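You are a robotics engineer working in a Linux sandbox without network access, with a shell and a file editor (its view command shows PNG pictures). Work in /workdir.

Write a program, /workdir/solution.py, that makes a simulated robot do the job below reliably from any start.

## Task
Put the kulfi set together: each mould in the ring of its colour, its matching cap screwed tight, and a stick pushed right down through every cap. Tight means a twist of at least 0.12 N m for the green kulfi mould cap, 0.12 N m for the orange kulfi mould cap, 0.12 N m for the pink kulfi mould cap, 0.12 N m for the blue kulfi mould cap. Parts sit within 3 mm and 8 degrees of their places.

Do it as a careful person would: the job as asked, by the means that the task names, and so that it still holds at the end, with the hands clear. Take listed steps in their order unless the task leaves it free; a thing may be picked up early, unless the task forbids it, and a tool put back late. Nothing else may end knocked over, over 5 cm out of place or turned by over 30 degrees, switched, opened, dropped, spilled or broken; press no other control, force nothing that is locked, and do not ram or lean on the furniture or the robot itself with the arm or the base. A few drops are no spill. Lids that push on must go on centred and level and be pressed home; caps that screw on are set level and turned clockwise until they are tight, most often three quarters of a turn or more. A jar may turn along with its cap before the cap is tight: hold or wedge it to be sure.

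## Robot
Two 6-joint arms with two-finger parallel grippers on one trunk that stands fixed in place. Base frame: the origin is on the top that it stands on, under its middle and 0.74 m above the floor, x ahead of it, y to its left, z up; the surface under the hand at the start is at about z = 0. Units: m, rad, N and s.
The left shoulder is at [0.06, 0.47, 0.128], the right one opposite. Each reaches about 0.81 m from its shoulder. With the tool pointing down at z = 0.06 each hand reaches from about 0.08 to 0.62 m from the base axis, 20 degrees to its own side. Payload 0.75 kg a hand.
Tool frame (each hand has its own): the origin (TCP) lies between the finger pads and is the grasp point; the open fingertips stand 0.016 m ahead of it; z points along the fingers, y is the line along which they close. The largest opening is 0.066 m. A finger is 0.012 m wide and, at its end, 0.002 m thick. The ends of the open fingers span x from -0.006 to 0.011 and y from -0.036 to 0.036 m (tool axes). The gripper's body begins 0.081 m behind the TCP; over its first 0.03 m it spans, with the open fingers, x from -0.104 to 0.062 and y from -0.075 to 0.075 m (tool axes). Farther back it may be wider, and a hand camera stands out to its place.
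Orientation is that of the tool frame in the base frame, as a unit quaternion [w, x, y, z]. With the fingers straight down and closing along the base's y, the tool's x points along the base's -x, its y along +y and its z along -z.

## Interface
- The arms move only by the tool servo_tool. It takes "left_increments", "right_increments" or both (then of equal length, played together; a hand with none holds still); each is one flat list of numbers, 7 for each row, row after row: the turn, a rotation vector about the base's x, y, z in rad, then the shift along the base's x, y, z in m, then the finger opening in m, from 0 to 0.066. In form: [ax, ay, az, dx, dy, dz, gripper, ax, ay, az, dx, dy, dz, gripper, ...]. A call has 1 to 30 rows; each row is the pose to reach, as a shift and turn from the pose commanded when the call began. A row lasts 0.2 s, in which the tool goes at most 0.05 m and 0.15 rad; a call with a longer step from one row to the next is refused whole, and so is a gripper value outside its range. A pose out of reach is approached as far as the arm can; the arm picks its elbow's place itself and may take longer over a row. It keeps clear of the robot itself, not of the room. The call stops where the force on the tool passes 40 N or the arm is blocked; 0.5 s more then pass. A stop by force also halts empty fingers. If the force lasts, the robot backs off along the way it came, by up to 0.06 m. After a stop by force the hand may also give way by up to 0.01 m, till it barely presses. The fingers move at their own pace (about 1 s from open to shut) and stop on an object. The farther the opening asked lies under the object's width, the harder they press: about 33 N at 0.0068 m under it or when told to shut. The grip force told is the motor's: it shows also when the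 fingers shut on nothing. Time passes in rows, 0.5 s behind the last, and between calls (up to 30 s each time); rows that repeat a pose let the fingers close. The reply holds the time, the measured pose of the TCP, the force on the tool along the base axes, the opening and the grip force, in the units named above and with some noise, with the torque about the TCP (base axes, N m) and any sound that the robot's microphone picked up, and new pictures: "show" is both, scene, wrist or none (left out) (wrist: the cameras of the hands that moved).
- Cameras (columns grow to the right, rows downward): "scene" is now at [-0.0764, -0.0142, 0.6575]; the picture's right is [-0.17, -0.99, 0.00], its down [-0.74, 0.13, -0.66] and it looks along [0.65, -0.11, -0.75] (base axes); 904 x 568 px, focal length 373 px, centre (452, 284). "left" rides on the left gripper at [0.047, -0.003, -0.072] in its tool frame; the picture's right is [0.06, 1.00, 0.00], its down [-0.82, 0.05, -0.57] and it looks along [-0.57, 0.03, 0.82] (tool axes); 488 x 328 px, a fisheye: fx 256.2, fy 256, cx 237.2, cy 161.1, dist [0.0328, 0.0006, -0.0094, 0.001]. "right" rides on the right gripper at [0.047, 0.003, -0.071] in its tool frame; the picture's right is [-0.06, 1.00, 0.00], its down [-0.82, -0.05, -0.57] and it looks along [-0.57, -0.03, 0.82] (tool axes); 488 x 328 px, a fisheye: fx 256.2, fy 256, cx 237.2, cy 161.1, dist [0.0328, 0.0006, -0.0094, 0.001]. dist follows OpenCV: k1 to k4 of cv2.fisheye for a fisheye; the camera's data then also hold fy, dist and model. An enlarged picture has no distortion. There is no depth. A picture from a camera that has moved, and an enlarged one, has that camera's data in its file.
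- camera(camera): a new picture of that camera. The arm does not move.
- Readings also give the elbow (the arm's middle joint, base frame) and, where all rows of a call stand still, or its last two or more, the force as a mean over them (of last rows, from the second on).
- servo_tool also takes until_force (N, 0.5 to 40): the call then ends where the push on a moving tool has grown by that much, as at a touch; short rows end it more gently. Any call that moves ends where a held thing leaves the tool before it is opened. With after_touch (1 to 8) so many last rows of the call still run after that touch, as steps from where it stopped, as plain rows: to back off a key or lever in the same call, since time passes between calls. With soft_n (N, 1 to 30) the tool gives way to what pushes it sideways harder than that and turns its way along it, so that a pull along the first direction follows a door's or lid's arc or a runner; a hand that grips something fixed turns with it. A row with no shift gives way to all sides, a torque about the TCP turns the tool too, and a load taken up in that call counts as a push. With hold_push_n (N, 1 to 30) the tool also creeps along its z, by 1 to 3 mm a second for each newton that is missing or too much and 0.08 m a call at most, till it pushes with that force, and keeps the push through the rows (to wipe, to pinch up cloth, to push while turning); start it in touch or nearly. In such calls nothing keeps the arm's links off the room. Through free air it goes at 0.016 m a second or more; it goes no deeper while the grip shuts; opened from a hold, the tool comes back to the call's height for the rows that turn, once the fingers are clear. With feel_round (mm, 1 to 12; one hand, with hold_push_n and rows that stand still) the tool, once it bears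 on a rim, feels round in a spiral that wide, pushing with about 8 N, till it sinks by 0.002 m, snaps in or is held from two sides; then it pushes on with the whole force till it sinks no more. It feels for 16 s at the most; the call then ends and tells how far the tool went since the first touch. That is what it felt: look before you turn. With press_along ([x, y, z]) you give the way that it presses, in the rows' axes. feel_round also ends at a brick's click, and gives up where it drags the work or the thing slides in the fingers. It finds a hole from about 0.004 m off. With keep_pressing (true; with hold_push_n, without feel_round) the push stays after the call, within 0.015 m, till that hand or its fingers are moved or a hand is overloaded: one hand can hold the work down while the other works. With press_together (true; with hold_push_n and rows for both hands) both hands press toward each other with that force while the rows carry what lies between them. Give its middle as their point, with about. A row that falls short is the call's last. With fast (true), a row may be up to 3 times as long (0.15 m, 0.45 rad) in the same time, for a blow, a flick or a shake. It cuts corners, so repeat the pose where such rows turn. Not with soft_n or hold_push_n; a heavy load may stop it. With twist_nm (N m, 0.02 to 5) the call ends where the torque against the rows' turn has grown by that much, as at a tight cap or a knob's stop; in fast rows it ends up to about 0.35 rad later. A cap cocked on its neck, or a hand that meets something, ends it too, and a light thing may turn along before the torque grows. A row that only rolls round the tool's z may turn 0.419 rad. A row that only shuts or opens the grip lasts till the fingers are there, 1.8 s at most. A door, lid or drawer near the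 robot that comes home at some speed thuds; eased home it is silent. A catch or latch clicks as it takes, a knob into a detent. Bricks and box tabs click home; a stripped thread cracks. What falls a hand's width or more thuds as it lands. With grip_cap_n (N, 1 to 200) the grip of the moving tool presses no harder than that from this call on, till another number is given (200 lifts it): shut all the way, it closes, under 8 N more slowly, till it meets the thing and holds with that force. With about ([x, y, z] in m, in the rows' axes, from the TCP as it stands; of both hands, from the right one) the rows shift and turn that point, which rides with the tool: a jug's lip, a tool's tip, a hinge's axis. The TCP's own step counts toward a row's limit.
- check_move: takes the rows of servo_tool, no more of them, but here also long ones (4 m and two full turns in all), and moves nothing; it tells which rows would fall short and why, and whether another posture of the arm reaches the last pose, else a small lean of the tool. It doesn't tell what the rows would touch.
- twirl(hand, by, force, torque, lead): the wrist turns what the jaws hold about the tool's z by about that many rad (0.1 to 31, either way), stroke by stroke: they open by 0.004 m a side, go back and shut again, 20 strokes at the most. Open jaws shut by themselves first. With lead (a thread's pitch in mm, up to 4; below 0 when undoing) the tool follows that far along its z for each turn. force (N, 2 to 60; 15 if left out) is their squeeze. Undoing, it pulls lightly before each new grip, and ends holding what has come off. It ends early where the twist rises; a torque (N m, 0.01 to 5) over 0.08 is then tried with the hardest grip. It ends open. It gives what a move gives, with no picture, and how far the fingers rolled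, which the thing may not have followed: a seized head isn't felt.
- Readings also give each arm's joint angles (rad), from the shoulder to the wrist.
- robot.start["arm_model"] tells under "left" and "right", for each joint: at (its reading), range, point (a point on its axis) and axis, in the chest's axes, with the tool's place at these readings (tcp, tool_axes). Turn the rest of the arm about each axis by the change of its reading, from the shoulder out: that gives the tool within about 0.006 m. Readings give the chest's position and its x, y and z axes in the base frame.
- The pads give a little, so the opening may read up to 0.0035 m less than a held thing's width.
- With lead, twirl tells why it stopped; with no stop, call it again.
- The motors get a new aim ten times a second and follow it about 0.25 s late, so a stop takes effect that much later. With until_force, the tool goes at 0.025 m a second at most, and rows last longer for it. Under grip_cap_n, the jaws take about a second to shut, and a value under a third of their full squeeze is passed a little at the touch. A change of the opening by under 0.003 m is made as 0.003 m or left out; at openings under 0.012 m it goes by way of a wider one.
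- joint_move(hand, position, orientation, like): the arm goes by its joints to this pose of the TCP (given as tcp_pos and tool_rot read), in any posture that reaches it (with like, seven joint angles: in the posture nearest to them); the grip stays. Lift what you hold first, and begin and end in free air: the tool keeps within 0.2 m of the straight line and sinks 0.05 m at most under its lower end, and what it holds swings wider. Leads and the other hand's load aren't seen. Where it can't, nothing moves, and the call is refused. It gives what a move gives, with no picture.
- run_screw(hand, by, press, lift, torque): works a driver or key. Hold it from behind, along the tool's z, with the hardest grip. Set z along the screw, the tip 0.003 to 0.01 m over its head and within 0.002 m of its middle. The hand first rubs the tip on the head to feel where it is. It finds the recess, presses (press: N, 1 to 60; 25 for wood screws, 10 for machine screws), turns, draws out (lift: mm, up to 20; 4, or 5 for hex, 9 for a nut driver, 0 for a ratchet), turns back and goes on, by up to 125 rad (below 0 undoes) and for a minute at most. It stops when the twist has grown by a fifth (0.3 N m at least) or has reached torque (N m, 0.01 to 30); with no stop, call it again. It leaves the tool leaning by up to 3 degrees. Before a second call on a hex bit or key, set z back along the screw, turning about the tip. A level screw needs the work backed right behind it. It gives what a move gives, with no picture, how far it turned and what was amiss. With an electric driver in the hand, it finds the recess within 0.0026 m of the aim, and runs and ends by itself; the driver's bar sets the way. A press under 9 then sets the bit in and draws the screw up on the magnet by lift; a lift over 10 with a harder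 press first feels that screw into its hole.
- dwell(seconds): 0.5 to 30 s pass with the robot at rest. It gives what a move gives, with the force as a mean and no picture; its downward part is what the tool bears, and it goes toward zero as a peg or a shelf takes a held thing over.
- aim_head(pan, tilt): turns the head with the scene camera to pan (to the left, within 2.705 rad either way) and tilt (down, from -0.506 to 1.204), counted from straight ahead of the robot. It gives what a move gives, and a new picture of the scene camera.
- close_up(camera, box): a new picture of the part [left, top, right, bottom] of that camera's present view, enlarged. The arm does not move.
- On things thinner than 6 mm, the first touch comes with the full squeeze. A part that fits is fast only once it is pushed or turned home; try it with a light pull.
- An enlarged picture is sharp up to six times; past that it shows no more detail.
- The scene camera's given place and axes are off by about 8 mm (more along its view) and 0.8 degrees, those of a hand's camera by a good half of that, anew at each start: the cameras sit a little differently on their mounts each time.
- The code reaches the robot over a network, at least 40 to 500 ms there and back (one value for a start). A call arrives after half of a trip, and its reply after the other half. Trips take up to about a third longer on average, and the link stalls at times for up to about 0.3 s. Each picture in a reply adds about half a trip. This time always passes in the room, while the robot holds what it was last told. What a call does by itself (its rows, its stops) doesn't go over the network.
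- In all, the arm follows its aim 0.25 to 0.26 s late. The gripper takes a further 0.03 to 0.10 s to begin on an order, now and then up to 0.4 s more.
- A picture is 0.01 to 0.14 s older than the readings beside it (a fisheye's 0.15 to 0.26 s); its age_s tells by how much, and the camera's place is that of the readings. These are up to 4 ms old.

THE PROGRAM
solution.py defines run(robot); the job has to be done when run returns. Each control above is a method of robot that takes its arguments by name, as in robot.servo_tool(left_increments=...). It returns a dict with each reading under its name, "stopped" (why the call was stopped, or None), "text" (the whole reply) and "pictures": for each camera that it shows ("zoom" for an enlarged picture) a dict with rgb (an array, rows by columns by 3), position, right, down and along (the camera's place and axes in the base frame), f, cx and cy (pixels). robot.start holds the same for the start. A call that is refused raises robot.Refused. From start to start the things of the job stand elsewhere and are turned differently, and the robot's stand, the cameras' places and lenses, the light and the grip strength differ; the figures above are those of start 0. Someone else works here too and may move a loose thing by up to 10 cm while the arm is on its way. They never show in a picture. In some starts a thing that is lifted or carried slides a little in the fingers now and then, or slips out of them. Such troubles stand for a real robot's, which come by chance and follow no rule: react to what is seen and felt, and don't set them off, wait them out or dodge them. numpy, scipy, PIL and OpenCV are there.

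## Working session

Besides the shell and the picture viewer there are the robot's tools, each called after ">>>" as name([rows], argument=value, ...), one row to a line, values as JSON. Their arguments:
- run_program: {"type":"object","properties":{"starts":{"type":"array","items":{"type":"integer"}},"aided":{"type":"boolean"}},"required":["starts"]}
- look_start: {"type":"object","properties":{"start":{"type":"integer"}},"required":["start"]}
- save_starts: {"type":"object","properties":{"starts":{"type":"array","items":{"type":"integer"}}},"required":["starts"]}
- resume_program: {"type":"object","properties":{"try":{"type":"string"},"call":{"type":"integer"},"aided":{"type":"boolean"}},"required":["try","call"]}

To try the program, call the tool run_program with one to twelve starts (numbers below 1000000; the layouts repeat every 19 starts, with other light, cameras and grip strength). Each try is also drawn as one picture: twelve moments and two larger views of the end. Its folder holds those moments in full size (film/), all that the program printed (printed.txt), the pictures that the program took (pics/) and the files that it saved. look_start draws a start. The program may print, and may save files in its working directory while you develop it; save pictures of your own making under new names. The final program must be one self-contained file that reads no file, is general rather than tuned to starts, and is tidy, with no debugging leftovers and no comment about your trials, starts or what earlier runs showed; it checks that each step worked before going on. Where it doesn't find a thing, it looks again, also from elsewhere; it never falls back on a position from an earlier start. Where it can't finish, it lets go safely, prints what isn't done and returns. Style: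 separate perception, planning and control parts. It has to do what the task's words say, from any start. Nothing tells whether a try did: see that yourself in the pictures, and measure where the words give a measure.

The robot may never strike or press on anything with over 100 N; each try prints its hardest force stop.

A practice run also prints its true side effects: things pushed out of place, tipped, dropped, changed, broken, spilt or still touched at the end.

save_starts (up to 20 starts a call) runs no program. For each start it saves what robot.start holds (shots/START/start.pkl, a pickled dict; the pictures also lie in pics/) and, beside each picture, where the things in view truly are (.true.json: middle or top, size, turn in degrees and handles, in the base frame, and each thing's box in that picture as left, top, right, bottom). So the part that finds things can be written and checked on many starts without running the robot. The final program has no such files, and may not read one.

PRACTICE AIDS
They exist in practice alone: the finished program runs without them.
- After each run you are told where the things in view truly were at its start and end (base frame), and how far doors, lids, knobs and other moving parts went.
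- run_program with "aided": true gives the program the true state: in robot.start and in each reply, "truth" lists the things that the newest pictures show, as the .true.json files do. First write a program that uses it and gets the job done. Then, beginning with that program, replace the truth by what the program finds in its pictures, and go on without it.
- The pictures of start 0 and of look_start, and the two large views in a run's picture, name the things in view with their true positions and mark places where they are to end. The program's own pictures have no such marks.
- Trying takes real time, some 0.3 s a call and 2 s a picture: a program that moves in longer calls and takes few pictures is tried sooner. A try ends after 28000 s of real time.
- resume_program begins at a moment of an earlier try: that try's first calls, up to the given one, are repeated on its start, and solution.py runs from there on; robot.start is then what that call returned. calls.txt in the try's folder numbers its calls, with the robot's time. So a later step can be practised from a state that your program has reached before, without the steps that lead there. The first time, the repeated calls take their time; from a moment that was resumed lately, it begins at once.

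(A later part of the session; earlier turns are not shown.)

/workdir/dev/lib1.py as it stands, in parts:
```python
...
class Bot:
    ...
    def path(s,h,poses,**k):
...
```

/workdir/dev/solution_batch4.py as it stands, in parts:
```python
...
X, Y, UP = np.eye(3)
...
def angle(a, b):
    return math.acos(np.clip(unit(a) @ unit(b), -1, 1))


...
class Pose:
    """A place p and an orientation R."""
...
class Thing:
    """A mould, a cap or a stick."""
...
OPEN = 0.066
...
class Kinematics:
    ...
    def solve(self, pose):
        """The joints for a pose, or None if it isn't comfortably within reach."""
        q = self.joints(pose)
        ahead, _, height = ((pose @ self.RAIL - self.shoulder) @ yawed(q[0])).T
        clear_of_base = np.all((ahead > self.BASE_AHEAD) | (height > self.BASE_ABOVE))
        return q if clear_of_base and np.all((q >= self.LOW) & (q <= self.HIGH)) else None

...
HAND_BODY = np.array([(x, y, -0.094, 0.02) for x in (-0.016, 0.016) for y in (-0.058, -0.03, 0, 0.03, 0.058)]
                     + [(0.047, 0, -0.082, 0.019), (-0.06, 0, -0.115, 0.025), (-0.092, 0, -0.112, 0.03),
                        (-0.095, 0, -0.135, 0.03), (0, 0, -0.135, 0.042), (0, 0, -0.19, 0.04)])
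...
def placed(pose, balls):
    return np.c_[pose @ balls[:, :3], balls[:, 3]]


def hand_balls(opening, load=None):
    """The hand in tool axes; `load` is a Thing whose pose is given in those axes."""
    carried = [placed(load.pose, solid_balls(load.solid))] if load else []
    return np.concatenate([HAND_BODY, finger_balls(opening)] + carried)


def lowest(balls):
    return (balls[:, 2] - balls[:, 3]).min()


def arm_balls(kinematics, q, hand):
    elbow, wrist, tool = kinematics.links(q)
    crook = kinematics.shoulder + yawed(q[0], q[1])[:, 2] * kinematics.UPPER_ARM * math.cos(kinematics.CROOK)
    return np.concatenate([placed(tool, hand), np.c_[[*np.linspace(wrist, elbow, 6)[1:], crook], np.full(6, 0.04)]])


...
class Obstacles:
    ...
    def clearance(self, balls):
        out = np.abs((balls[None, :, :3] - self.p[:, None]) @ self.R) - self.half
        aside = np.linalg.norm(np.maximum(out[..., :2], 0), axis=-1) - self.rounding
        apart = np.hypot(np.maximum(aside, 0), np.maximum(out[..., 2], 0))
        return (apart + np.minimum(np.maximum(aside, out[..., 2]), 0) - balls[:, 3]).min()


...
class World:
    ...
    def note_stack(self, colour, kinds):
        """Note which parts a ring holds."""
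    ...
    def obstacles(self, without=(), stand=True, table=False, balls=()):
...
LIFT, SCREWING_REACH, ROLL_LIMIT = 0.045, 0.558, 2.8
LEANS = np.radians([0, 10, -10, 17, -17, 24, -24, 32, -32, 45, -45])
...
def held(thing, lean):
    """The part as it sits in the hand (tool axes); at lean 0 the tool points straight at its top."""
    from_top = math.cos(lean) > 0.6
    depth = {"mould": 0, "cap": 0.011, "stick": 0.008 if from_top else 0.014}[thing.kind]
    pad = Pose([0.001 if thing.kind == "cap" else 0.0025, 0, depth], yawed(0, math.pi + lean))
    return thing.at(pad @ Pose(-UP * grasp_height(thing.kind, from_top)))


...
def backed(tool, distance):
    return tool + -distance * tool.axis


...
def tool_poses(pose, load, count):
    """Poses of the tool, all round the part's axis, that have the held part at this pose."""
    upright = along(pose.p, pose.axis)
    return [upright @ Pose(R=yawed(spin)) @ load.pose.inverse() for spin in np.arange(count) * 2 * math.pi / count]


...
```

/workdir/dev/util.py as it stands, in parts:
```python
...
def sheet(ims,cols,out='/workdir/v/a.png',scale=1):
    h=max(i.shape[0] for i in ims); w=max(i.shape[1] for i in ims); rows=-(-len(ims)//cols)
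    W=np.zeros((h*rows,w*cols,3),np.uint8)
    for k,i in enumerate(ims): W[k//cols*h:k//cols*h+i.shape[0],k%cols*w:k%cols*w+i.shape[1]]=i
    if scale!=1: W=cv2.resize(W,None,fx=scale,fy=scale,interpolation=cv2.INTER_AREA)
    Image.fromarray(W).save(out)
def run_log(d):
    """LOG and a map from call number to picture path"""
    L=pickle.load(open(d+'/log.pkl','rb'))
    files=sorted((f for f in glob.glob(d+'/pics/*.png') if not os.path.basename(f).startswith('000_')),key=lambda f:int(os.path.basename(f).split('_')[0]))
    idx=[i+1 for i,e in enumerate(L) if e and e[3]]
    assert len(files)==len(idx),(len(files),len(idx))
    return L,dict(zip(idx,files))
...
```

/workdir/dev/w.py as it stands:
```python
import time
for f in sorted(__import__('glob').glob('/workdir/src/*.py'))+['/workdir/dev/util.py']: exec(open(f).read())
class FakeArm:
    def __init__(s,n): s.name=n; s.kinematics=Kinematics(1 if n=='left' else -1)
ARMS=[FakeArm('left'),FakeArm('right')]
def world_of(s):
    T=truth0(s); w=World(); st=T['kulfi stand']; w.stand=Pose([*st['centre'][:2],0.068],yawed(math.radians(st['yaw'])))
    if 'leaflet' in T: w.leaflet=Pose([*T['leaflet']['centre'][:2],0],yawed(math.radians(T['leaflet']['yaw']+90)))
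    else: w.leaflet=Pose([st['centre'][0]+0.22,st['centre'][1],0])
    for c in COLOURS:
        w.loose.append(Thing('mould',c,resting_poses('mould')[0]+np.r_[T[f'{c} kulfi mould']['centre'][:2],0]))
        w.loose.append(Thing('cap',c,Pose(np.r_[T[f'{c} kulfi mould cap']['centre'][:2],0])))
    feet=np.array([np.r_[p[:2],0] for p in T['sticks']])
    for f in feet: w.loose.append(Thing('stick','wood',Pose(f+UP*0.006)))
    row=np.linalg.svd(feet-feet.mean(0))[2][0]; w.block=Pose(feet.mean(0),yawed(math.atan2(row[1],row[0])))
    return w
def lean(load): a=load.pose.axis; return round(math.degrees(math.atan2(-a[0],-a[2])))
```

View /workdir/v/a.png

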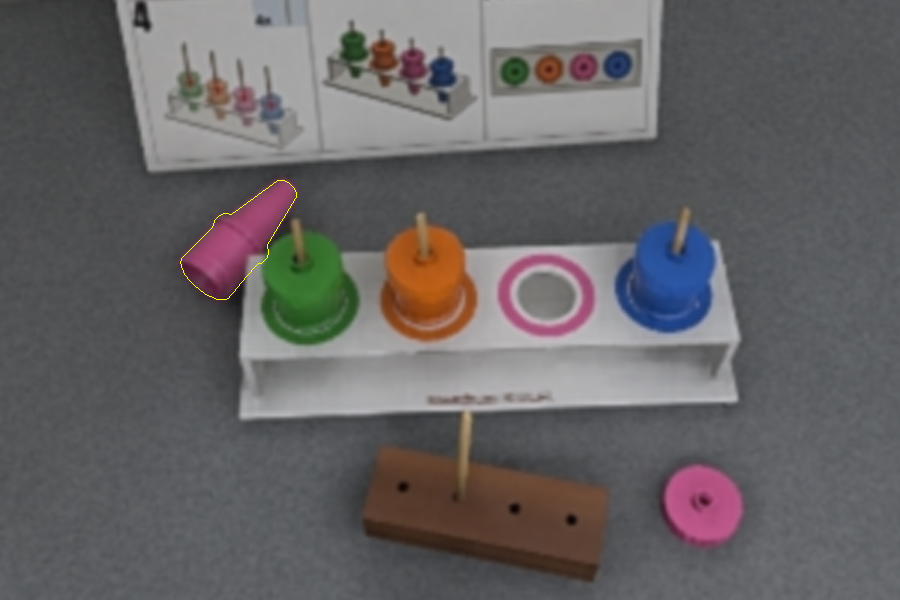

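```bash
cd /workdir; cat > dev/g2.py <<'E'
exec(open('/workdir/dev/w.py').read())
sp,sR,tp,tR=pickle.load(open('/tmp/g1.pkl','rb'))
w=world_of(132); w.stand=Pose(sp+[0,-0.006,0],sR); t=Thing('mould','pink',Pose(tp+[0.006,-0.006,0],tR)); w.loose=[t]
print(t.middle)
for c in ('green','orange'): w.note_stack(c,['mould'])
K=ARMS[0].kinematics; obs=w.obstacles([t]); hand=hand_balls(OPEN)
for ln in LEANS:
  for way in (1,-1):
    load=held(t,way*(math.pi/2+ln)); out=[]
    for tool in tool_poses(t.pose,load,36):
        js=[K.solve(x) for x in (tool,backed(tool,0.095),tool+UP*LIFT)]
        if js[0] is None or lowest(placed(tool,hand))<-0.002 or lowest(placed(tool,HAND_BODY))<0.012: continue
        if any(q is None for q in js): out.append('ik'); continue
        out.append('%d:%.0f'%(np.degrees(angle(tool.axis,-UP)),1e3*min(obs.clearance(arm_balls(K,q,hand)) for q in js)))
    print(round(math.degrees(ln)),way,out)
E
python dev/g2.py
```

```text
[0.3747 0.1124 0.0223]
0 1 ['12:-2']
0 -1 ['12:-2', '6:-11', '12:-21']
10 1 ['19:5']
10 -1 ['ik', '16:-30', '19:-30']
-10 1 ['3:-5', '10:-9']
-10 -1 ['10:-9', '3:-5', '10:-2']
17 1 ['ik']
17 -1 ['ik', 'ik', 'ik']
-17 1 ['10:-10', '14:-14']
-17 -1 ['14:-14', '10:-10', '14:-2']
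24 1 ['ik']
24 -1 ['ik', 'ik', 'ik']
-24 1 ['17:-14', '19:-18']
-24 -1 ['19:-18', '17:-14', '19:-8']
32 1 []
32 -1 []
-32 1 ['25:-18', '26:-18']
-32 -1 ['26:-18', '25:-18', '26:-15']
45 1 []
45 -1 []
-45 1 ['38:-17', '41:-19', '39:-18']
-45 -1 ['41:-20', '39:-18', '38:-17']
```

```bash
cd /workdir; ls dev; ls runs | cut -d_ -f1 | uniq -c | tr '\n' ' '; grep -H "Setback" runs/02[5-9]_*/printed.txt runs/030*/printed.txt | cut -c1-170
```

```text
a1.py
a2.py
a3.py
a4.py
b1.py
c1.py
c2.py
c3.py
c4.py
c5.py
c6.py
c7.py
cal.pkl
cx.py
d1.py
e1.py
e10.py
e11.py
e12.py
e13.py
e14.py
e15.py
e2.py
e3.py
e4.py
e5.py
e6.py
e7.py
e8.py
e9.py
ed.py
f1.py
f2.py
f3.py
f4.py
g1.py
g2.py
g3.py
g4.py
h1.py
h2.py
h3.py
h4.py
hook.py
kin.py
lib0.py
lib1.py
map_body.py
replay.py
solution_batch4.py
stats.py
util.py
vis0.py
w.py
      1 002       1 003       1 004       1 005       1 006       1 007       1 008       1 009       1 010       1 011       1 012       5 013       1 014       1 015       1 016       1 017       1 018       1 019       1 020       1 021       1 022       1 023       1 024       1 025      12 026      12 027      12 028       1 029      12 030 runs/025_start7/printed.txt:Setback: the green mould is not seen to be home
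runs/025_start7/printed.txt:Setback: the green mould is not seen to be home
runs/025_start7/printed.txt:Setback: the green mould is not seen to be home
runs/025_start7/printed.txt:Setback: the pink mould is not seen to be home
runs/025_start7/printed.txt:Setback: the pink mould is not seen to be home
runs/025_start7/printed.txt:Setback: the pink mould is not seen to be home
runs/025_start7/printed.txt:Setback: the green mould is not seen to be home
runs/025_start7/printed.txt:Setback: the pink mould is not seen to be home
runs/025_start7/printed.txt:Setback: the pink mould is not seen to be home
runs/025_start7/printed.txt:Setback: the pink mould is not seen to be home
runs/025_start7/printed.txt:Setback: the blue mould is not seen to be home
runs/025_start7/printed.txt:Setback: the blue mould is not seen to be home
runs/025_start7/printed.txt:Setback: the blue mould is not seen to be home
runs/025_start7/printed.txt:Setback: the blue mould is not seen to be home
runs/025_start7/printed.txt:Setback: the blue mould is not seen to be home
runs/025_start7/printed.txt:Setback: the blue mould is not seen to be home
runs/025_start7/printed.txt:Setback: the green cap is not seen to be home
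runs/025_start7/printed.txt:Setback: the green cap is not seen to be home
runs/025_start7/printed.txt:Setback: the green cap is not seen to be home
runs/025_start7/printed.txt:Setback: the green cap is not seen to be home
runs/025_start7/printed.txt:Setback: the green cap is not seen to be home
runs/025_start7/printed.txt:Setback: the green cap is not seen to be home
runs/025_start7/printed.txt:Setback: the orange cap is not seen to be home
runs/025_start7/printed.txt:Setback: the orange cap is not seen to be home
runs/025_start7/printed.txt:Setback: the orange cap is not seen to be home
runs/025_start7/printed.txt:Setback: the orange cap is not seen to be home
runs/025_start7/printed.txt:Setback: the orange cap is not seen to be home
runs/025_start7/printed.txt:Setback: the orange cap is not seen to be home
runs/025_start7/printed.txt:Setback: the blue cap is not seen to be home
runs/025_start7/printed.txt:Setback: the pink cap is not seen to be home
runs/025_start7/printed.txt:Setback: the blue cap is not seen to be home
runs/025_start7/printed.txt:Setback: the orange mould is not seen to be home
runs/025_start7/printed.txt:Setback: the orange mould is not seen to be home
runs/025_start7/printed.txt:Setback: the orange mould is not seen to be home
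runs/025_start7/printed.txt:Setback: the orange mould is not seen to be home
runs/025_start7/printed.txt:Setback: the orange mould is not seen to be home
runs/025_start7/printed.txt:Setback: the blue cap is not seen to be home
runs/025_start7/printed.txt:Setback: the blue cap is not seen to be home
runs/025_start7/printed.txt:Setback: the blue cap is not seen to be home
runs/025_start7/printed.txt:Setback: the blue cap is not seen to be home
runs/025_start7/printed.txt:Setback: the stick is not seen to be home
runs/025_start7/printed.txt:Setback: the stick is not seen to be home
runs/025_start7/printed.txt:Setback: the stick is not seen to be home
runs/025_start7/printed.txt:Setback: the stick is not seen to be home
runs/025_start7/printed.txt:Setback: the stick is not seen to be home
runs/025_start7/printed.txt:Setback: the stick is not seen to be home
runs/025_start7/printed.txt:Setback: the fingers missed the stick
runs/025_start7/printed.txt:Setback: the stick is not seen to be home
runs/025_start7/printed.txt:Setback: the stick is not seen to be home
runs/026_start25/printed.txt:Setback: the green mould is not where it was
runs/026_start25/printed.txt:Setback: there is no way to get the green mould to its ring
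runs/026_start25/printed.txt:Setback: there is no way to get the green mould to its ring
runs/026_start25/printed.txt:Setback: there is no way to get the green mould to its ring
runs/026_start25/printed.txt:Setback: there is no way to get the green mould to its ring
runs/026_start25/printed.txt:Setback: there is no way to get the green mould to its ring
runs/026_start25/printed.txt:Setback: stopped in row 1 (right hand): the force on the tool passed its limit at 40 N (the readings are from after the stop); the commanded 
runs/026_start25/printed.txt:Setback: the fingers missed the stick
runs/026_start25/printed.txt:Setback: stopped in row 1 (right hand): the held thing left the tool; the commanded pose is now the measured one
runs/026_start25/printed.txt:Setback: the stick is not where it was
runs/026_start25/printed.txt:Setback: the stick is not where it was
runs/026_start25/printed.txt:Setback: the stick is not where it was
runs/026_start25/printed.txt:Setback: the stick is not in the hand as it was
runs/026_start27/printed.txt:Setback: stopped in row 2 (right hand): the force on the tool passed its limit at 40 N (the readings are from after the stop); the commanded 
runs/026_start27/printed.txt:Setback: the mouth of the pink mould is not in its place
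runs/026_start27/printed.txt:Setback: the mouth of the pink mould is not in its place
runs/026_start27/printed.txt:Setback: the mouth of the pink mould is not in its place
runs/026_start27/printed.txt:Setback: the mouth of the pink mould is not in its place
runs/026_start27/printed.txt:Setback: the mouth of the pink mould is not in its place
runs/026_start27/printed.txt:Setback: the mouth of the pink mould is not in its place
runs/026_start27/printed.txt:Setback: the right arm fell short
runs/026_start27/printed.txt:Setback: stopped in row 1 (right hand): the held thing left the tool; the commanded pose is now the measured one
runs/026_start27/printed.txt:Setback: the blue cap is not where it was
runs/026_start27/printed.txt:Setback: the blue cap is not where it was
runs/026_start27/printed.txt:Setback: the blue cap is not where it was
runs/026_start27/printed.txt:Setback: the stick is not where it was
runs/026_start27/printed.txt:Setback: the fingers missed the stick
runs/026_start27/printed.txt:Setback: the stick is not where it was
runs/026_start27/printed.txt:Setback: the fingers missed the stick
runs/026_start27/printed.txt:Setback: the fingers missed the stick
runs/026_start27/printed.txt:Setback: the fingers missed the stick
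runs/026_start31/printed.txt:Setback: stopped in row 1 (right hand): the force on the tool passed its limit at 43 N (the readings are from after the stop); the commanded 
runs/026_start31/printed.txt:Setback: the stick is not where it was
runs/026_start33/printed.txt:Setback: stopped in row 6 (left hand): the arm was blocked (upper arm on something outside); the commanded pose is now the measured one
runs/026_start34/printed.txt:Setback: stopped in row 8 (left hand): the arm was blocked (upper arm on something outside); the commanded pose is now the measured one
runs/026_start34/printed.txt:Setback: the pink cap is not where it was
runs/026_start37/printed.txt:Setback: the stick is not where it was
runs/026_start37/printed.txt:Setback: the stick is not where it was
runs/026_start37/printed.txt:Setback: the stick is not where it was
runs/026_start37/printed.txt:Setback: the stick is not where it was
runs/026_start37/printed.txt:Setback: the stick is not where it was
runs/026_start37/printed.txt:Setback: the stick is not where it was
runs/026_start47/printed.txt:Setback: the hand does not come clear of the blue cap
runs/026_start47/printed.txt:Setback: there is no way to get the blue cap to its ring
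runs/026_start47/printed.txt:Setback: there is no way to get the blue cap to its ring
runs/026_start47/printed.txt:Setback: there is no way to get the blue cap to its ring
runs/026_start47/printed.txt:Setback: there is no way to get the blue cap to its ring
runs/026_start47/printed.txt:Setback: there is no way to get the blue cap to its ring
runs/026_start55/printed.txt:Setback: the blue cap is not where it was
runs/026_start59/printed.txt:Setback: stopped in row 1 (left hand): the force on the tool passed its limit at 40 N (the readings are from after the stop); the commanded p
runs/027_start19/printed.txt:Setback: the green cap has tipped in the fingers
runs/027_start19/printed.txt:Setback: the green cap has tipped in the fingers
runs/027_start19/printed.txt:Setback: the green mould is not where it was
runs/027_start19/printed.txt:Setback: the orange cap has tipped in the fingers
runs/027_start19/printed.txt:Setback: the pink cap has tipped in the fingers
runs/027_start19/printed.txt:Setback: the pink cap has tipped in the fingers
runs/027_start19/printed.txt:Setback: the fingers missed the pink mould
runs/027_start19/printed.txt:Setback: the fingers missed the pink mould
runs/027_start19/printed.txt:Setback: the fingers missed the pink mould
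runs/027_start19/printed.txt:Setback: the fingers missed the pink mould
runs/027_start19/printed.txt:Setback: the fingers missed the pink mould
runs/027_start19/printed.txt:Setback: the blue cap is not where it was
runs/027_start21/printed.txt:Setback: the orange cap is not where it was
runs/027_start21/printed.txt:Setback: the pink cap has tipped in the fingers
runs/027_start21/printed.txt:Setback: the pink cap has tipped in the fingers
runs/027_start21/printed.txt:Setback: the fingers missed the pink mould
runs/027_start21/printed.txt:Setback: the fingers missed the pink mould
runs/027_start21/printed.txt:Setback: the fingers missed the pink mould
runs/027_start21/printed.txt:Setback: the fingers missed the pink mould
runs/027_start21/printed.txt:Setback: the fingers missed the pink mould
runs/027_start21/printed.txt:Setback: the blue cap has tipped in the fingers
runs/027_start21/printed.txt:Setback: the mould does not get to the blue ring
runs/027_start21/printed.txt:Setback: the mould does not get to the blue ring
runs/027_start23/printed.txt:Setback: the green cap has tipped in the fingers
runs/027_start23/printed.txt:Setback: the green cap has tipped in the fingers
runs/027_start23/printed.txt:Setback: the green cap has tipped in the fingers
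runs/027_start23/printed.txt:Setback: stopped in row 6 (left hand): the held thing left the tool; the commanded pose is now the measured one
runs/027_start23/printed.txt:Setback: the orange cap has tipped in the fingers
runs/027_start23/printed.txt:Setback: the right arm fell short
runs/027_start23/printed.txt:Setback: the pink cap is not where it was
runs/027_start23/printed.txt:Setback: the pink cap has tipped in the fingers
runs/027_start23/printed.txt:Setback: the pink mould is not where it was
runs/027_start23/printed.txt:Setback: the mould does not get to the green ring
runs/027_start23/printed.txt:Setback: the fingers missed the green mould
runs/027_start23/printed.txt:Setback: the fingers missed the green mould
runs/027_start23/printed.txt:Setback: the fingers missed the green mould
runs/027_start29/printed.txt:Setback: the green cap has tipped in the fingers
runs/027_start29/printed.txt:Setback: the mould does not get to the green ring
runs/027_start29/printed.txt:Setback: the fingers missed the green mould
runs/027_start29/printed.txt:Setback: the mould does not get to the green ring
runs/027_start29/printed.txt:Setback: the mould does not get to the green ring
runs/027_start29/printed.txt:Setback: the fingers missed the green mould
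runs/027_start29/printed.txt:Setback: the right arm fell short
runs/027_start29/printed.txt:Setback: the right arm fell short
runs/027_start29/printed.txt:Setback: the pink cap has tipped in the fingers
runs/027_start29/printed.txt:Setback: the fingers missed the pink mould
runs/027_start29/printed.txt:Setback: the fingers missed the pink mould
runs/027_start29/printed.txt:Setback: the fingers missed the pink mould
runs/027_start29/printed.txt:Setback: the fingers missed the pink mould
runs/027_start29/printed.txt:Setback: the fingers missed the pink mould
runs/027_start30/printed.txt:Setback: the green cap has tipped in the fingers
runs/027_start30/printed.txt:Setback: there is no way to get the green mould to its ring
runs/027_start30/printed.txt:Setback: the pink cap has tipped in the fingers
runs/027_start30/printed.txt:Setback: stopped in row 6 (right hand): the held thing left the tool; the commanded pose is now the measured one
runs/027_start30/printed.txt:Setback: the blue cap has tipped in the fingers
runs/027_start30/printed.txt:Setback: the mould does not get to the blue ring
runs/027_start30/printed.txt:Setback: the fingers missed the blue mould
runs/027_start30/printed.txt:Setback: the fingers missed the blue mould
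runs/027_start30/printed.txt:Setback: the fingers missed the blue mould
runs/027_start30/printed.txt:Setback: the fingers missed the blue mould
runs/027_start30/printed.txt:Setback: there is no way to get the green mould to its ring
runs/027_start32/printed.txt:Setback: the green cap has tipped in the fingers
runs/027_start32/printed.txt:Setback: the left arm fell short
runs/027_start32/printed.txt:Setback: the orange cap has tipped in the fingers
runs/027_start32/printed.txt:Setback: the orange cap has tipped in the fingers
runs/027_start32/printed.txt:Setback: stopped in row 6 (left hand): the held thing left the tool; the commanded pose is now the measured one
runs/027_start32/printed.txt:Setback: the pink cap has tipped in the fingers
runs/027_start32/printed.txt:Setback: stopped in row 1 (left hand): the force on the tool passed its limit at 45 N (the readings are from after the stop); the commanded p
runs/027_start32/printed.txt:Setback: the blue cap has tipped in the fingers
runs/027_start32/printed.txt:Setback: the fingers missed the blue mould
runs/027_start32/printed.txt:Setback: there is no way to get the green mould to its ring
runs/027_start32/printed.txt:Setback: there is no way to get the green mould to its ring
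runs/027_start32/printed.txt:Setback: the fingers missed the orange mould
runs/027_start32/printed.txt:Setback: the fingers missed the orange mould
runs/027_start32/printed.txt:Setback: the fingers missed the orange mould
runs/027_start32/printed.txt:Setback: the mould does not get to the orange ring
runs/027_start32/printed.txt:Setback: the fingers missed the pink mould
runs/027_start35/printed.txt:Setback: the green cap has tipped in the fingers
runs/027_start35/printed.txt:Setback: the mould does not get to the green ring
runs/027_start35/printed.txt:Setback: the mould does not get to the green ring
runs/027_start35/printed.txt:Setback: the mould does not get to the green ring
runs/027_start35/printed.txt:Setback: the mould does not get to the green ring
runs/027_start35/printed.txt:Setback: the mould does not get to the green ring
runs/027_start35/printed.txt:Setback: the orange cap has tipped in the fingers
runs/027_start35/printed.txt:Setback: the fingers missed the orange mould
runs/027_start35/printed.txt:Setback: the fingers missed the orange mould
runs/027_start36/printed.txt:Setback: the green cap has tipped in the fingers
runs/027_start36/printed.txt:Setback: the fingers missed the green mould
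runs/027_start36/printed.txt:Setback: the fingers missed the green mould
runs/027_start36/printed.txt:Setback: the fingers missed the green mould
runs/027_start36/printed.txt:Setback: the fingers missed the green mould
runs/027_start36/printed.txt:Setback: the fingers missed the green mould
runs/027_start36/printed.txt:Setback: the right arm fell short
runs/027_start36/printed.txt:Setback: the right arm fell short
runs/027_start36/printed.txt:Setback: the pink cap has tipped in the fingers
runs/027_start36/printed.txt:Setback: the mould does not get to the pink ring
runs/027_start36/printed.txt:Setback: the mould does not get to the pink ring
runs/027_start36/printed.txt:Setback: the mould does not get to the pink ring
runs/027_start36/printed.txt:Setback: the fingers missed the pink mould
runs/027_start36/printed.txt:Setback: the fingers missed the pink mould
runs/027_start56/printed.txt:Setback: the green cap has tipped in the fingers
runs/027_start56/printed.txt:Setback: the orange cap has tipped in the fingers
runs/027_start56/printed.txt:Setback: the fingers missed the orange mould
runs/027_start56/printed.txt:Setback: the fingers missed the orange mould
runs/027_start56/printed.txt:Setback: the fingers missed the orange mould
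runs/027_start56/printed.txt:Setback: the fingers missed the orange mould
runs/027_start56/printed.txt:Setback: the fingers missed the orange mould
runs/027_start63/printed.txt:Setback: the green cap is not where it was
runs/027_start63/printed.txt:Setback: the green cap has tipped in the fingers
runs/027_start63/printed.txt:Setback: stopped in row 7 (right hand): the held thing left the tool; the commanded pose is now the measured one
runs/027_start63/printed.txt:Setback: the orange cap has tipped in the fingers
runs/027_start63/printed.txt:Setback: the orange cap has tipped in the fingers
runs/027_start63/printed.txt:Setback: the mould does not get to the orange ring
runs/027_start63/printed.txt:Setback: the fingers missed the orange mould
runs/027_start63/printed.txt:Setback: the fingers missed the orange mould
runs/027_start63/printed.txt:Setback: the fingers missed the orange mould
runs/027_start63/printed.txt:Setback: the fingers missed the orange mould
runs/027_start63/printed.txt:Setback: the blue cap has tipped in the fingers
runs/027_start65/printed.txt:Setback: there is no way to get the green cap to its ring
runs/027_start65/printed.txt:Setback: there is no way to get the green cap to its ring
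runs/027_start65/printed.txt:Setback: the orange cap has tipped in the fingers
runs/027_start65/printed.txt:Setback: stopped in row 1 (right hand): the force on the tool passed its limit at 40 N (the readings are from after the stop) (hand on the ot
runs/027_start65/printed.txt:Setback: the orange cap has tipped in the fingers
runs/027_start65/printed.txt:Setback: the orange cap has tipped in the fingers
runs/027_start65/printed.txt:Setback: stopped in row 5 (right hand): the force on the tool passed its limit at 48 N (the readings are from after the stop); the commanded 
runs/027_start65/printed.txt:Setback: stopped in row 5 (right hand): the force on the tool passed its limit at 53 N (the readings are from after the stop); the commanded 
runs/027_start65/printed.txt:Setback: the fingers missed the blue cap
runs/027_start65/printed.txt:Setback: the blue cap is not in the hand as it was
runs/027_start65/printed.txt:Setback: the blue cap is not in the hand as it was
runs/027_start65/printed.txt:Setback: the blue cap is not in the hand as it was
runs/027_start66/printed.txt:Setback: stopped in row 9 (right hand): the held thing left the tool; the commanded pose is now the measured one
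runs/027_start66/printed.txt:Setback: the green cap has tipped in the fingers
runs/027_start66/printed.txt:Setback: the fingers missed the green mould
runs/027_start66/printed.txt:Setback: the fingers missed the green mould
runs/027_start66/printed.txt:Setback: the fingers missed the green mould
runs/027_start66/printed.txt:Setback: the fingers missed the green mould
runs/027_start66/printed.txt:Setback: the fingers missed the green mould
runs/027_start66/printed.txt:Setback: the pink cap has tipped in the fingers
runs/027_start66/printed.txt:Setback: the fingers missed the pink mould
runs/028_start80/printed.txt:Setback: the orange cap is not where it was
runs/028_start80/printed.txt:Setback: stopped in row 8 (right hand): the force on the tool passed its limit at 40 N (the readings are from after the stop); the commanded 
runs/028_start81/printed.txt:Setback: stopped in row 6 (right hand): the held thing left the tool; the commanded pose is now the measured one
runs/028_start81/printed.txt:Setback: the blue cap is not where it was
runs/028_start84/printed.txt:Setback: stopped in row 7 (left hand): the held thing left the tool; the commanded pose is now the measured one
runs/028_start86/printed.txt:Setback: the right arm fell short
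runs/028_start86/printed.txt:Setback: the right arm fell short
runs/028_start86/printed.txt:Setback: the right arm fell short
runs/028_start89/printed.txt:Setback: the blue cap is not where it was
runs/028_start90/printed.txt:Setback: the green cap is not where it was
runs/028_start92/printed.txt:Setback: the right arm fell short
runs/028_start92/printed.txt:Setback: the right arm fell short
runs/028_start92/printed.txt:Setback: the right arm fell short
runs/028_start92/printed.txt:Setback: the right arm fell short
runs/028_start92/printed.txt:Setback: the right arm fell short
runs/028_start92/printed.txt:Setback: the right arm fell short
runs/028_start93/printed.txt:Setback: the right arm fell short
runs/028_start93/printed.txt:Setback: the right arm fell short
runs/028_start93/printed.txt:Setback: the right arm fell short
runs/028_start93/printed.txt:Setback: the right arm fell short
runs/028_start93/printed.txt:Setback: the right arm fell short
runs/028_start93/printed.txt:Setback: the right arm fell short
runs/030_start115/printed.txt:Setback: the fingers missed the stick
runs/030_start126/printed.txt:Setback: the green cap is not where it was
runs/030_start126/printed.txt:Setback: the stick is not where it was
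runs/030_start129/printed.txt:Setback: the orange cap is not where it was
runs/030_start132/printed.txt:Setback: stopped in row 11 (left hand): the held thing left the tool; the commanded pose is now the measured one
runs/030_start132/printed.txt:Setback: there is no way to get the pink mould to its ring
runs/030_start132/printed.txt:Setback: there is no way to get the pink mould to its ring
runs/030_start132/printed.txt:Setback: there is no way to get the pink mould to its ring
runs/030_start132/printed.txt:Setback: there is no way to get the pink mould to its ring
runs/030_start132/printed.txt:Setback: there is no way to get the pink mould to its ring
```

```bash
cd /workdir; cat > dev/slips.py <<'E'
import pickle,glob,numpy as np,re
np.set_printoptions(suppress=True,precision=3,linewidth=200)
for d in sorted(glob.glob('runs/02[5-8]_*')):
    try: L=pickle.load(open(d+'/log.pkl','rb'))
    except Exception as e: continue
    txt=open(d+'/printed.txt').read().split('\n')
    for i,e in enumerate(L):
        if e and e[2].get('stopped') and 'held thing left' in e[2]['stopped']:
            h='left' if 'left hand' in e[2]['stopped'] else 'right'
            lines=[l for l in txt if l.startswith('#') and re.match(r'#\d+ ',l) and int(l[1:].split()[0])<=i+1]
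            held=[l for l in lines if 'in hand' in l or 'grasped' in l][-1]
            do=[l for l in lines if 'DO' in l][-1]
            after=[l for l in txt if re.match(r'#\d+ parts',l) and int(l[1:].split()[0])>i+1][:1]
            before=[l for l in lines if ' parts ' in l][-1:]
            print(d,i+1,'t',e[2]['time_s'],h,np.array(e[2][h+'_tcp_pos']),do[:40]); print('    ',held[:110])
            if after:
                a=set(re.findall(r"'(\S+?)'",after[0].split(']')[0])); b=set(re.findall(r"'(\S+?)'",before[0].split(']')[0]))
                def pos(s): m=re.match(r'(...)(-?\d+),(-?\d+)',s); return m[1],int(m[2]),int(m[3])
                print('     new',[x for x in a if not any(pos(x)[0]==pos(y)[0] and abs(pos(x)[1]-pos(y)[1])+abs(pos(x)[2]-pos(y)[2])<12 for y in b)],[l for l in lines if ' stand ' in l][-1:])
E
python dev/slips.py
```

```text
runs/026_start25 581 t 1228.6 right [ 0.33  -0.169  0.149] #551 ==== DO fit_stick orange t 1174.3 r
     #571   in hand right stick pad [-10.5  -0.   16.4] lean (0.2, -0.9) gap 0.0025
     new [] ['#550   stand [ 347.3 -131.4   55.3] 66.2']
runs/026_start27 630 t 1182.3 right [ 0.132 -0.015  0.033] #585 ==== DO fit_cap blue t 1088.4 real 
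     #612   in hand left blue cap pad [2.  0.1 9.7] lean (-1.0, -0.1) gap 0.0508
     new ['bc^142,-11'] ['#593   stand [404.2 -77.9  52.4] -96.0']
runs/027_start23 357 t 669.0 left [0.168 0.001 0.062] #354 ==== DO fit_mould green t 659.0 rea
     #348   in hand left green cap pad [5.8 0.  7.7] lean (-12.7, 0.7) gap 0.0516
     new ['gmL63,109', 'ws^119,-33', 'ws^165,-80', 'ws^185,-102', 'ws^143,-49'] ['#349   stand [394.5 -71.8  68. ] -74.0']
runs/027_start30 469 t 750.0 right [0.118 0.087 0.081] #466 ==== DO fit_mould pink t 741.1 real
     #459   in hand right pink cap pad [ 0.4 -0.1  9.9] lean (-3.6, 0.9) gap 0.0493
     new ['pmL281,173'] ['#461   stand [ 345.8 -112.1   68. ] -99.7']
runs/027_start32 415 t 722.9 left [0.165 0.115 0.075] #371 ==== DO fit_mould orange t 640.4 re
     #414 grasped left orange mould pad [ 3.7  0.  -0.5] lean (90.0, -0.0) gap 0.0429 q [-1.35  0.13  2.14  0.18  0
     new ['omL155,117'] ['#380   stand [335.9 -63.8  68. ] -76.1']
runs/027_start63 338 t 664.7 right [0.284 0.001 0.074] #335 ==== DO fit_mould green t 654.3 rea
     #329   in hand right green cap pad [ 0.6 -0.2 12.3] lean (-3.8, -0.5) gap 0.0497
     new ['gmv303,3'] ['#330   stand [ 359.4 -143.4   68. ] 65.8']
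runs/027_start66 249 t 497.5 right [ 0.288 -0.153  0.261] #196 ==== DO fit_mould blue t 377.7 real
     #246   in hand right blue mould pad [ 2.  -0.2 -1.3] lean (1.6, -0.1) gap 0.0422
     new ['bmL154,-54'] ['#195   stand [ 337.  -112.9   68. ] -96.5']
runs/028_start81 320 t 525.3 right [ 0.324 -0.324  0.199] #307 ==== DO fit_cap orange t 498.6 real
     #319   in hand right orange cap pad [ 1.4 -0.1 10.4] lean (-0.9, 0.8) gap 0.0515
     new ['oc^324,-369'] ['#306   stand [293.7   6.5  68. ] -97.4']
runs/028_start84 188 t 362.2 left [0.378 0.158 0.243] #175 ==== DO fit_mould pink t 334.5 real
     #187   in hand left pink mould pad [0.9 0.2 0. ] lean (-179.5, 0.0) gap 0.0432
     new ['pmL566,217'] ['#174   stand [397.8 -71.1  68. ] -96.9']
```

```bash
cd /workdir; for f in f1 f3 f4 g3 g4 h1 h2 h3 h4; do echo "== $f"; head -12 dev/$f.py | cut -c1-200; done; nproc
```

```text
== f1
exec(open('/workdir/src/10_geometry.py').read()); exec(open('/workdir/dev/util.py').read())
SH={'L':np.array([0.06,0.47]),'R':np.array([0.06,-0.47])}
def d(p): return {k:round(float(np.linalg.norm(np.array(p[:2])-v)),2) for k,v in SH.items()}
for s in range(19):
    T=truth0(s); st=T['kulfi stand']; P=Pose(st['centre'],yawed(math.radians(st['yaw'])))
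    out=f"{s} stand {st['centre'][:2]} {st['yaw']:.0f} "
    if 'leaflet' in T: out+=f"leaf {T['leaflet']['centre'][:2]} {T['leaflet']['yaw']:.0f} "
    if 'stick block' in T: out+=f"block {T['stick block']['centre'][:2]} {T['stick block']['yaw']:.0f} {list(d(T['stick block']['centre']).values())}"
    print(out)
    row=''
    for c in COLOURS:
        r=d(P@ring_offset(c)); m=T.get(f'{c} kulfi mould'); k=T.get(f'{c} kulfi mould cap')
== f3
exec(open('/workdir/dev/w.py').read())
for run in sys.argv[1:]:
  L=pickle.load(open(f'runs/{run}/log.pkl','rb'))
  for i,e in enumerate(L):
    if not e or 'left_tcp_pos' not in e[2]: continue
    n='left' if 'left_increments' in e[1] else 'right' if 'right_increments' in e[1] else None
    if not n: continue
    r=e[2]; K=Kinematics(1 if n=='left' else -1); enc=np.delete(r[n+'_joint angles'],2)*(np.array([-1,1,1,-1,1,-1]) if n=='left' else 1)
    q=K.joints(Pose(r[n+'_tcp_pos'],K.pose(enc).R)); P=K.pose(q); J=np.stack([P.step_to(K.pose(q+1e-5*d))/1e-5 for d in np.eye(6)],1)
    tau=-J.T@np.r_[r[n+'_force'],r[n+'_wrist_torque']]
    print(i+1,n[0],len(e[1][n+'_increments'])//7,'lead',((e[4][n]-q)*1e3).round(0),'tau',tau.round(2),'q-enc',((q-enc)*1e3).round(0))
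== f4
exec(open('/workdir/dev/w.py').read())
for s in range(19):
    w=world_of(s)
    print(s,'rings',[(round(ARMS[0].kinematics.distance(w.ring(c)),2),round(ARMS[1].kinematics.distance(w.ring(c)),2)) for c in COLOURS],'sticks',[(round(ARMS[0].kinematics.distance(t.pose.p),2),round
== g3
exec(''.join(open(f).read() for f in sorted(__import__('glob').glob('/workdir/src/*.py'))))
exec(open('/workdir/dev/util.py').read())
exec(open('/workdir/dev/hook.py').read())
j=restore(None,'runs/021_start7/ck_caps.pkl')
for run in ('016_start7','021_start7',):
  L=pickle.load(open(f'runs/{run}/log.pkl','rb'))
  idx=[i for i,l in enumerate(L) if l and l[3]]
  files=sorted(glob.glob(f'runs/{run}/pics/*.json'),key=lambda f:int(os.path.basename(f).split('_')[0]))
  files=[f for f in files if 'true' not in f]
  print(len(idx),len(files))
  for i,f in zip(idx,files[-len(idx):]):
    cam=L[i][1].get('camera')
== g4
exec(open('/workdir/dev/w.py').read())
for s in map(int,sys.argv[1:]):
    t0=time.time()
    p=load(f'/workdir/shots/{s}/pics/000_scene'); v=View(p,stated_pose(p),colour_cast(p)); T=truth0(s)
    st=find_stand(v); w=World(); 
    if not st: print(s,'no stand'); continue
    w.move_stand(st); off=st.p[:2]-T['kulfi stand']['centre'][:2]
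    lf=find_leaflet(v,st); bl=find_block(v)
    known=[Thing("ring", colour, Pose(w.ring(colour)), RING) for colour in COLOURS]
    found=find_standing_sticks(v,bl) if bl else []
    ns=len(found)
    found+=find_lying_sticks(v,known+found)
== h1
exec(open('/workdir/dev/w.py').read())
L,P=run_log('runs/025_start7')
print([P[i] for i in (3358,3361,3005,3008,3013,3017)])
sheet([load(P[i])['rgb'] for i in (3358,3361,3005,3008,3013,3425)],3,'/workdir/v/a.png')
print([P[i] for i in P if 2285<i<2340])
== h2
exec(open('/workdir/dev/w.py').read())
d='runs/025_start7'
L,P=run_log(d); j=ck(d+'/ck_57.pkl')
ims=[]
for i in (56,104,796,1178,2128,3594):
    p=load(P[i]); print(i,L[i-1][0],L[i-1][1],p['rgb'].shape,p['f']); ims.append(p['rgb'])
sheet(ims,2,'/workdir/v/a.png',0.8)
ims=[load(P[i])['rgb'] for i in P if 2295<i<2340 and 'scene' not in P[i]]
sheet(ims,4,'/workdir/v/b.png',0.7)
== h3
exec(open('/workdir/dev/w.py').read())
d='runs/025_start7'
L,P=run_log(d); j=ck(d+'/ck_57.pkl')
def score_opening(view, guess, radius, within=0.004):
    steps = np.arange(-within, within, 0.0002)
    middles, circle = guess + level_grid(steps, steps), rim_points([(1, 0, 1, 0)])[:24]
    brightness, scores = view.rgb.mean(2), []
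    for size in radius + np.array([-0.0004, 0, 0.0004]):
        rim, hollow = (sample(view, brightness, middles + circle * (size + way * 0.0007), 1) for way in (1, -1))
        scores.append(np.nansum(np.tanh(2 * (rim - hollow) / (rim + hollow + 0.02)), axis=1) / len(circle))
    scores = np.max(scores, 0)
    return round(scores.max(),2),((middles[scores.argmax(), 0]-guess)[:2]*1e3).round(1).tolist()
== h4
exec(open('/workdir/dev/w.py').read())
d='runs/025_start7'
L,P=run_log(d); j=ck(d+'/ck_57.pkl')
for i in (56,104,796,1178,2128,3037,3594):
    t0=time.time()
    p=load(P[i]); v=View(p,stated_pose(p)@j.rig.scene_mount,j.rig.casts['scene'])
    f=Fit([v],stand_parts(),j.world.stand,spread(0.01,1e-4,1e-4,0.05),0.008); w=World(); w.move_stand(f.pose)
    print(i,[ (lambda r:r and {k[0]:round(float(x)*1e3,1) for k,x in r.items()})(find_stack(v,c,w.home('mould',c),w.home('cap',c))) for c in COLOURS],round(time.time()-t0,1))
2
```

```bash
cd /workdir; cat > dev/k1.py <<'E'
exec(open('/workdir/dev/w.py').read())
d=sys.argv[1]; a,b=int(sys.argv[2]),int(sys.argv[3])
fs=sorted(glob.glob(d+'/pics/*.png'),key=lambda f:int(os.path.basename(f).split('_')[0]))
fs=[f for f in fs if a<=int(os.path.basename(f).split('_')[0])<=b and (len(sys.argv)>4 or 'scene' not in f)]
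ims=[]
for f in fs:
    im=np.array(Image.open(f).convert('RGB')); s=min(400/im.shape[1],270/im.shape[0]); im=cv2.resize(im,None,fx=s,fy=s,interpolation=cv2.INTER_AREA)
    cv2.putText(im,os.path.basename(f)[:-4],(5,18),0,0.55,(255,255,0),2); ims.append(im)
sheet(ims[:20],4); print(len(ims))
E
for s in 115 126; do ls runs/030_start$s/pics | grep png | tail -62 | sed 's/.png//' | tr '\n' ' '; echo; done
```

```text
375_scene 380_right 383_right 389_right 394_right 401_right 461_zoom 462_scene 467_right 470_right 475_right 479_right 489_left 492_left 497_left 501_left 509_left 569_zoom 570_scene 575_left 578_left 584_left 588_left 596_left 599_left 604_left 608_left 612_left 662_zoom 663_scene 668_right 671_right 676_right 680_zoom 683_zoom 700_zoom 701_scene 705_right 708_right 717_zoom 718_scene 723_right 726_right 731_right 735_zoom 738_zoom 752_zoom 753_scene 758_left 761_left 766_left 770_zoom 773_zoom 785_zoom 786_scene 790_left 793_left 798_left 802_zoom 805_zoom 818_zoom 819_scene 
295_left 300_left 305_left 309_left 365_zoom 366_scene 370_right 373_right 378_right 383_right 391_right 439_zoom 440_scene 445_right 448_right 453_right 457_right 463_right 515_zoom 516_scene 521_left 524_left 529_left 533_left 544_right 547_right 552_right 556_right 560_right 620_zoom 621_scene 626_left 629_left 635_left 639_zoom 642_zoom 657_zoom 658_scene 662_left 668_zoom 669_scene 673_left 676_left 681_left 685_zoom 688_zoom 703_zoom 704_scene 709_right 712_right 718_right 722_zoom 725_zoom 738_zoom 739_scene 743_right 746_right 752_right 756_zoom 759_zoom 774_zoom 775_scene 
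```

```bash
cd /workdir; python - <<'E'
exec(open('/workdir/dev/w.py').read())
def im(f,s=1):
    i=np.array(Image.open(f).convert('RGB')); k=488/i.shape[1]; i=cv2.resize(i,None,fx=k,fy=k,interpolation=cv2.INTER_AREA); cv2.putText(i,f.split('_start')[1][:-4].replace('/pics/',' '),(5,18),0,0.55,(255,255,0),2); return i
a='runs/030_start115/pics/'; b='runs/030_start126/pics/'
sheet([im(a+x+'.png') for x in ('701_scene','705_right','708_right','718_scene','723_right','726_right')]+[im(b+x+'.png') for x in ('658_scene','662_left','669_scene')],3)
E
```

```text
(no output)
```

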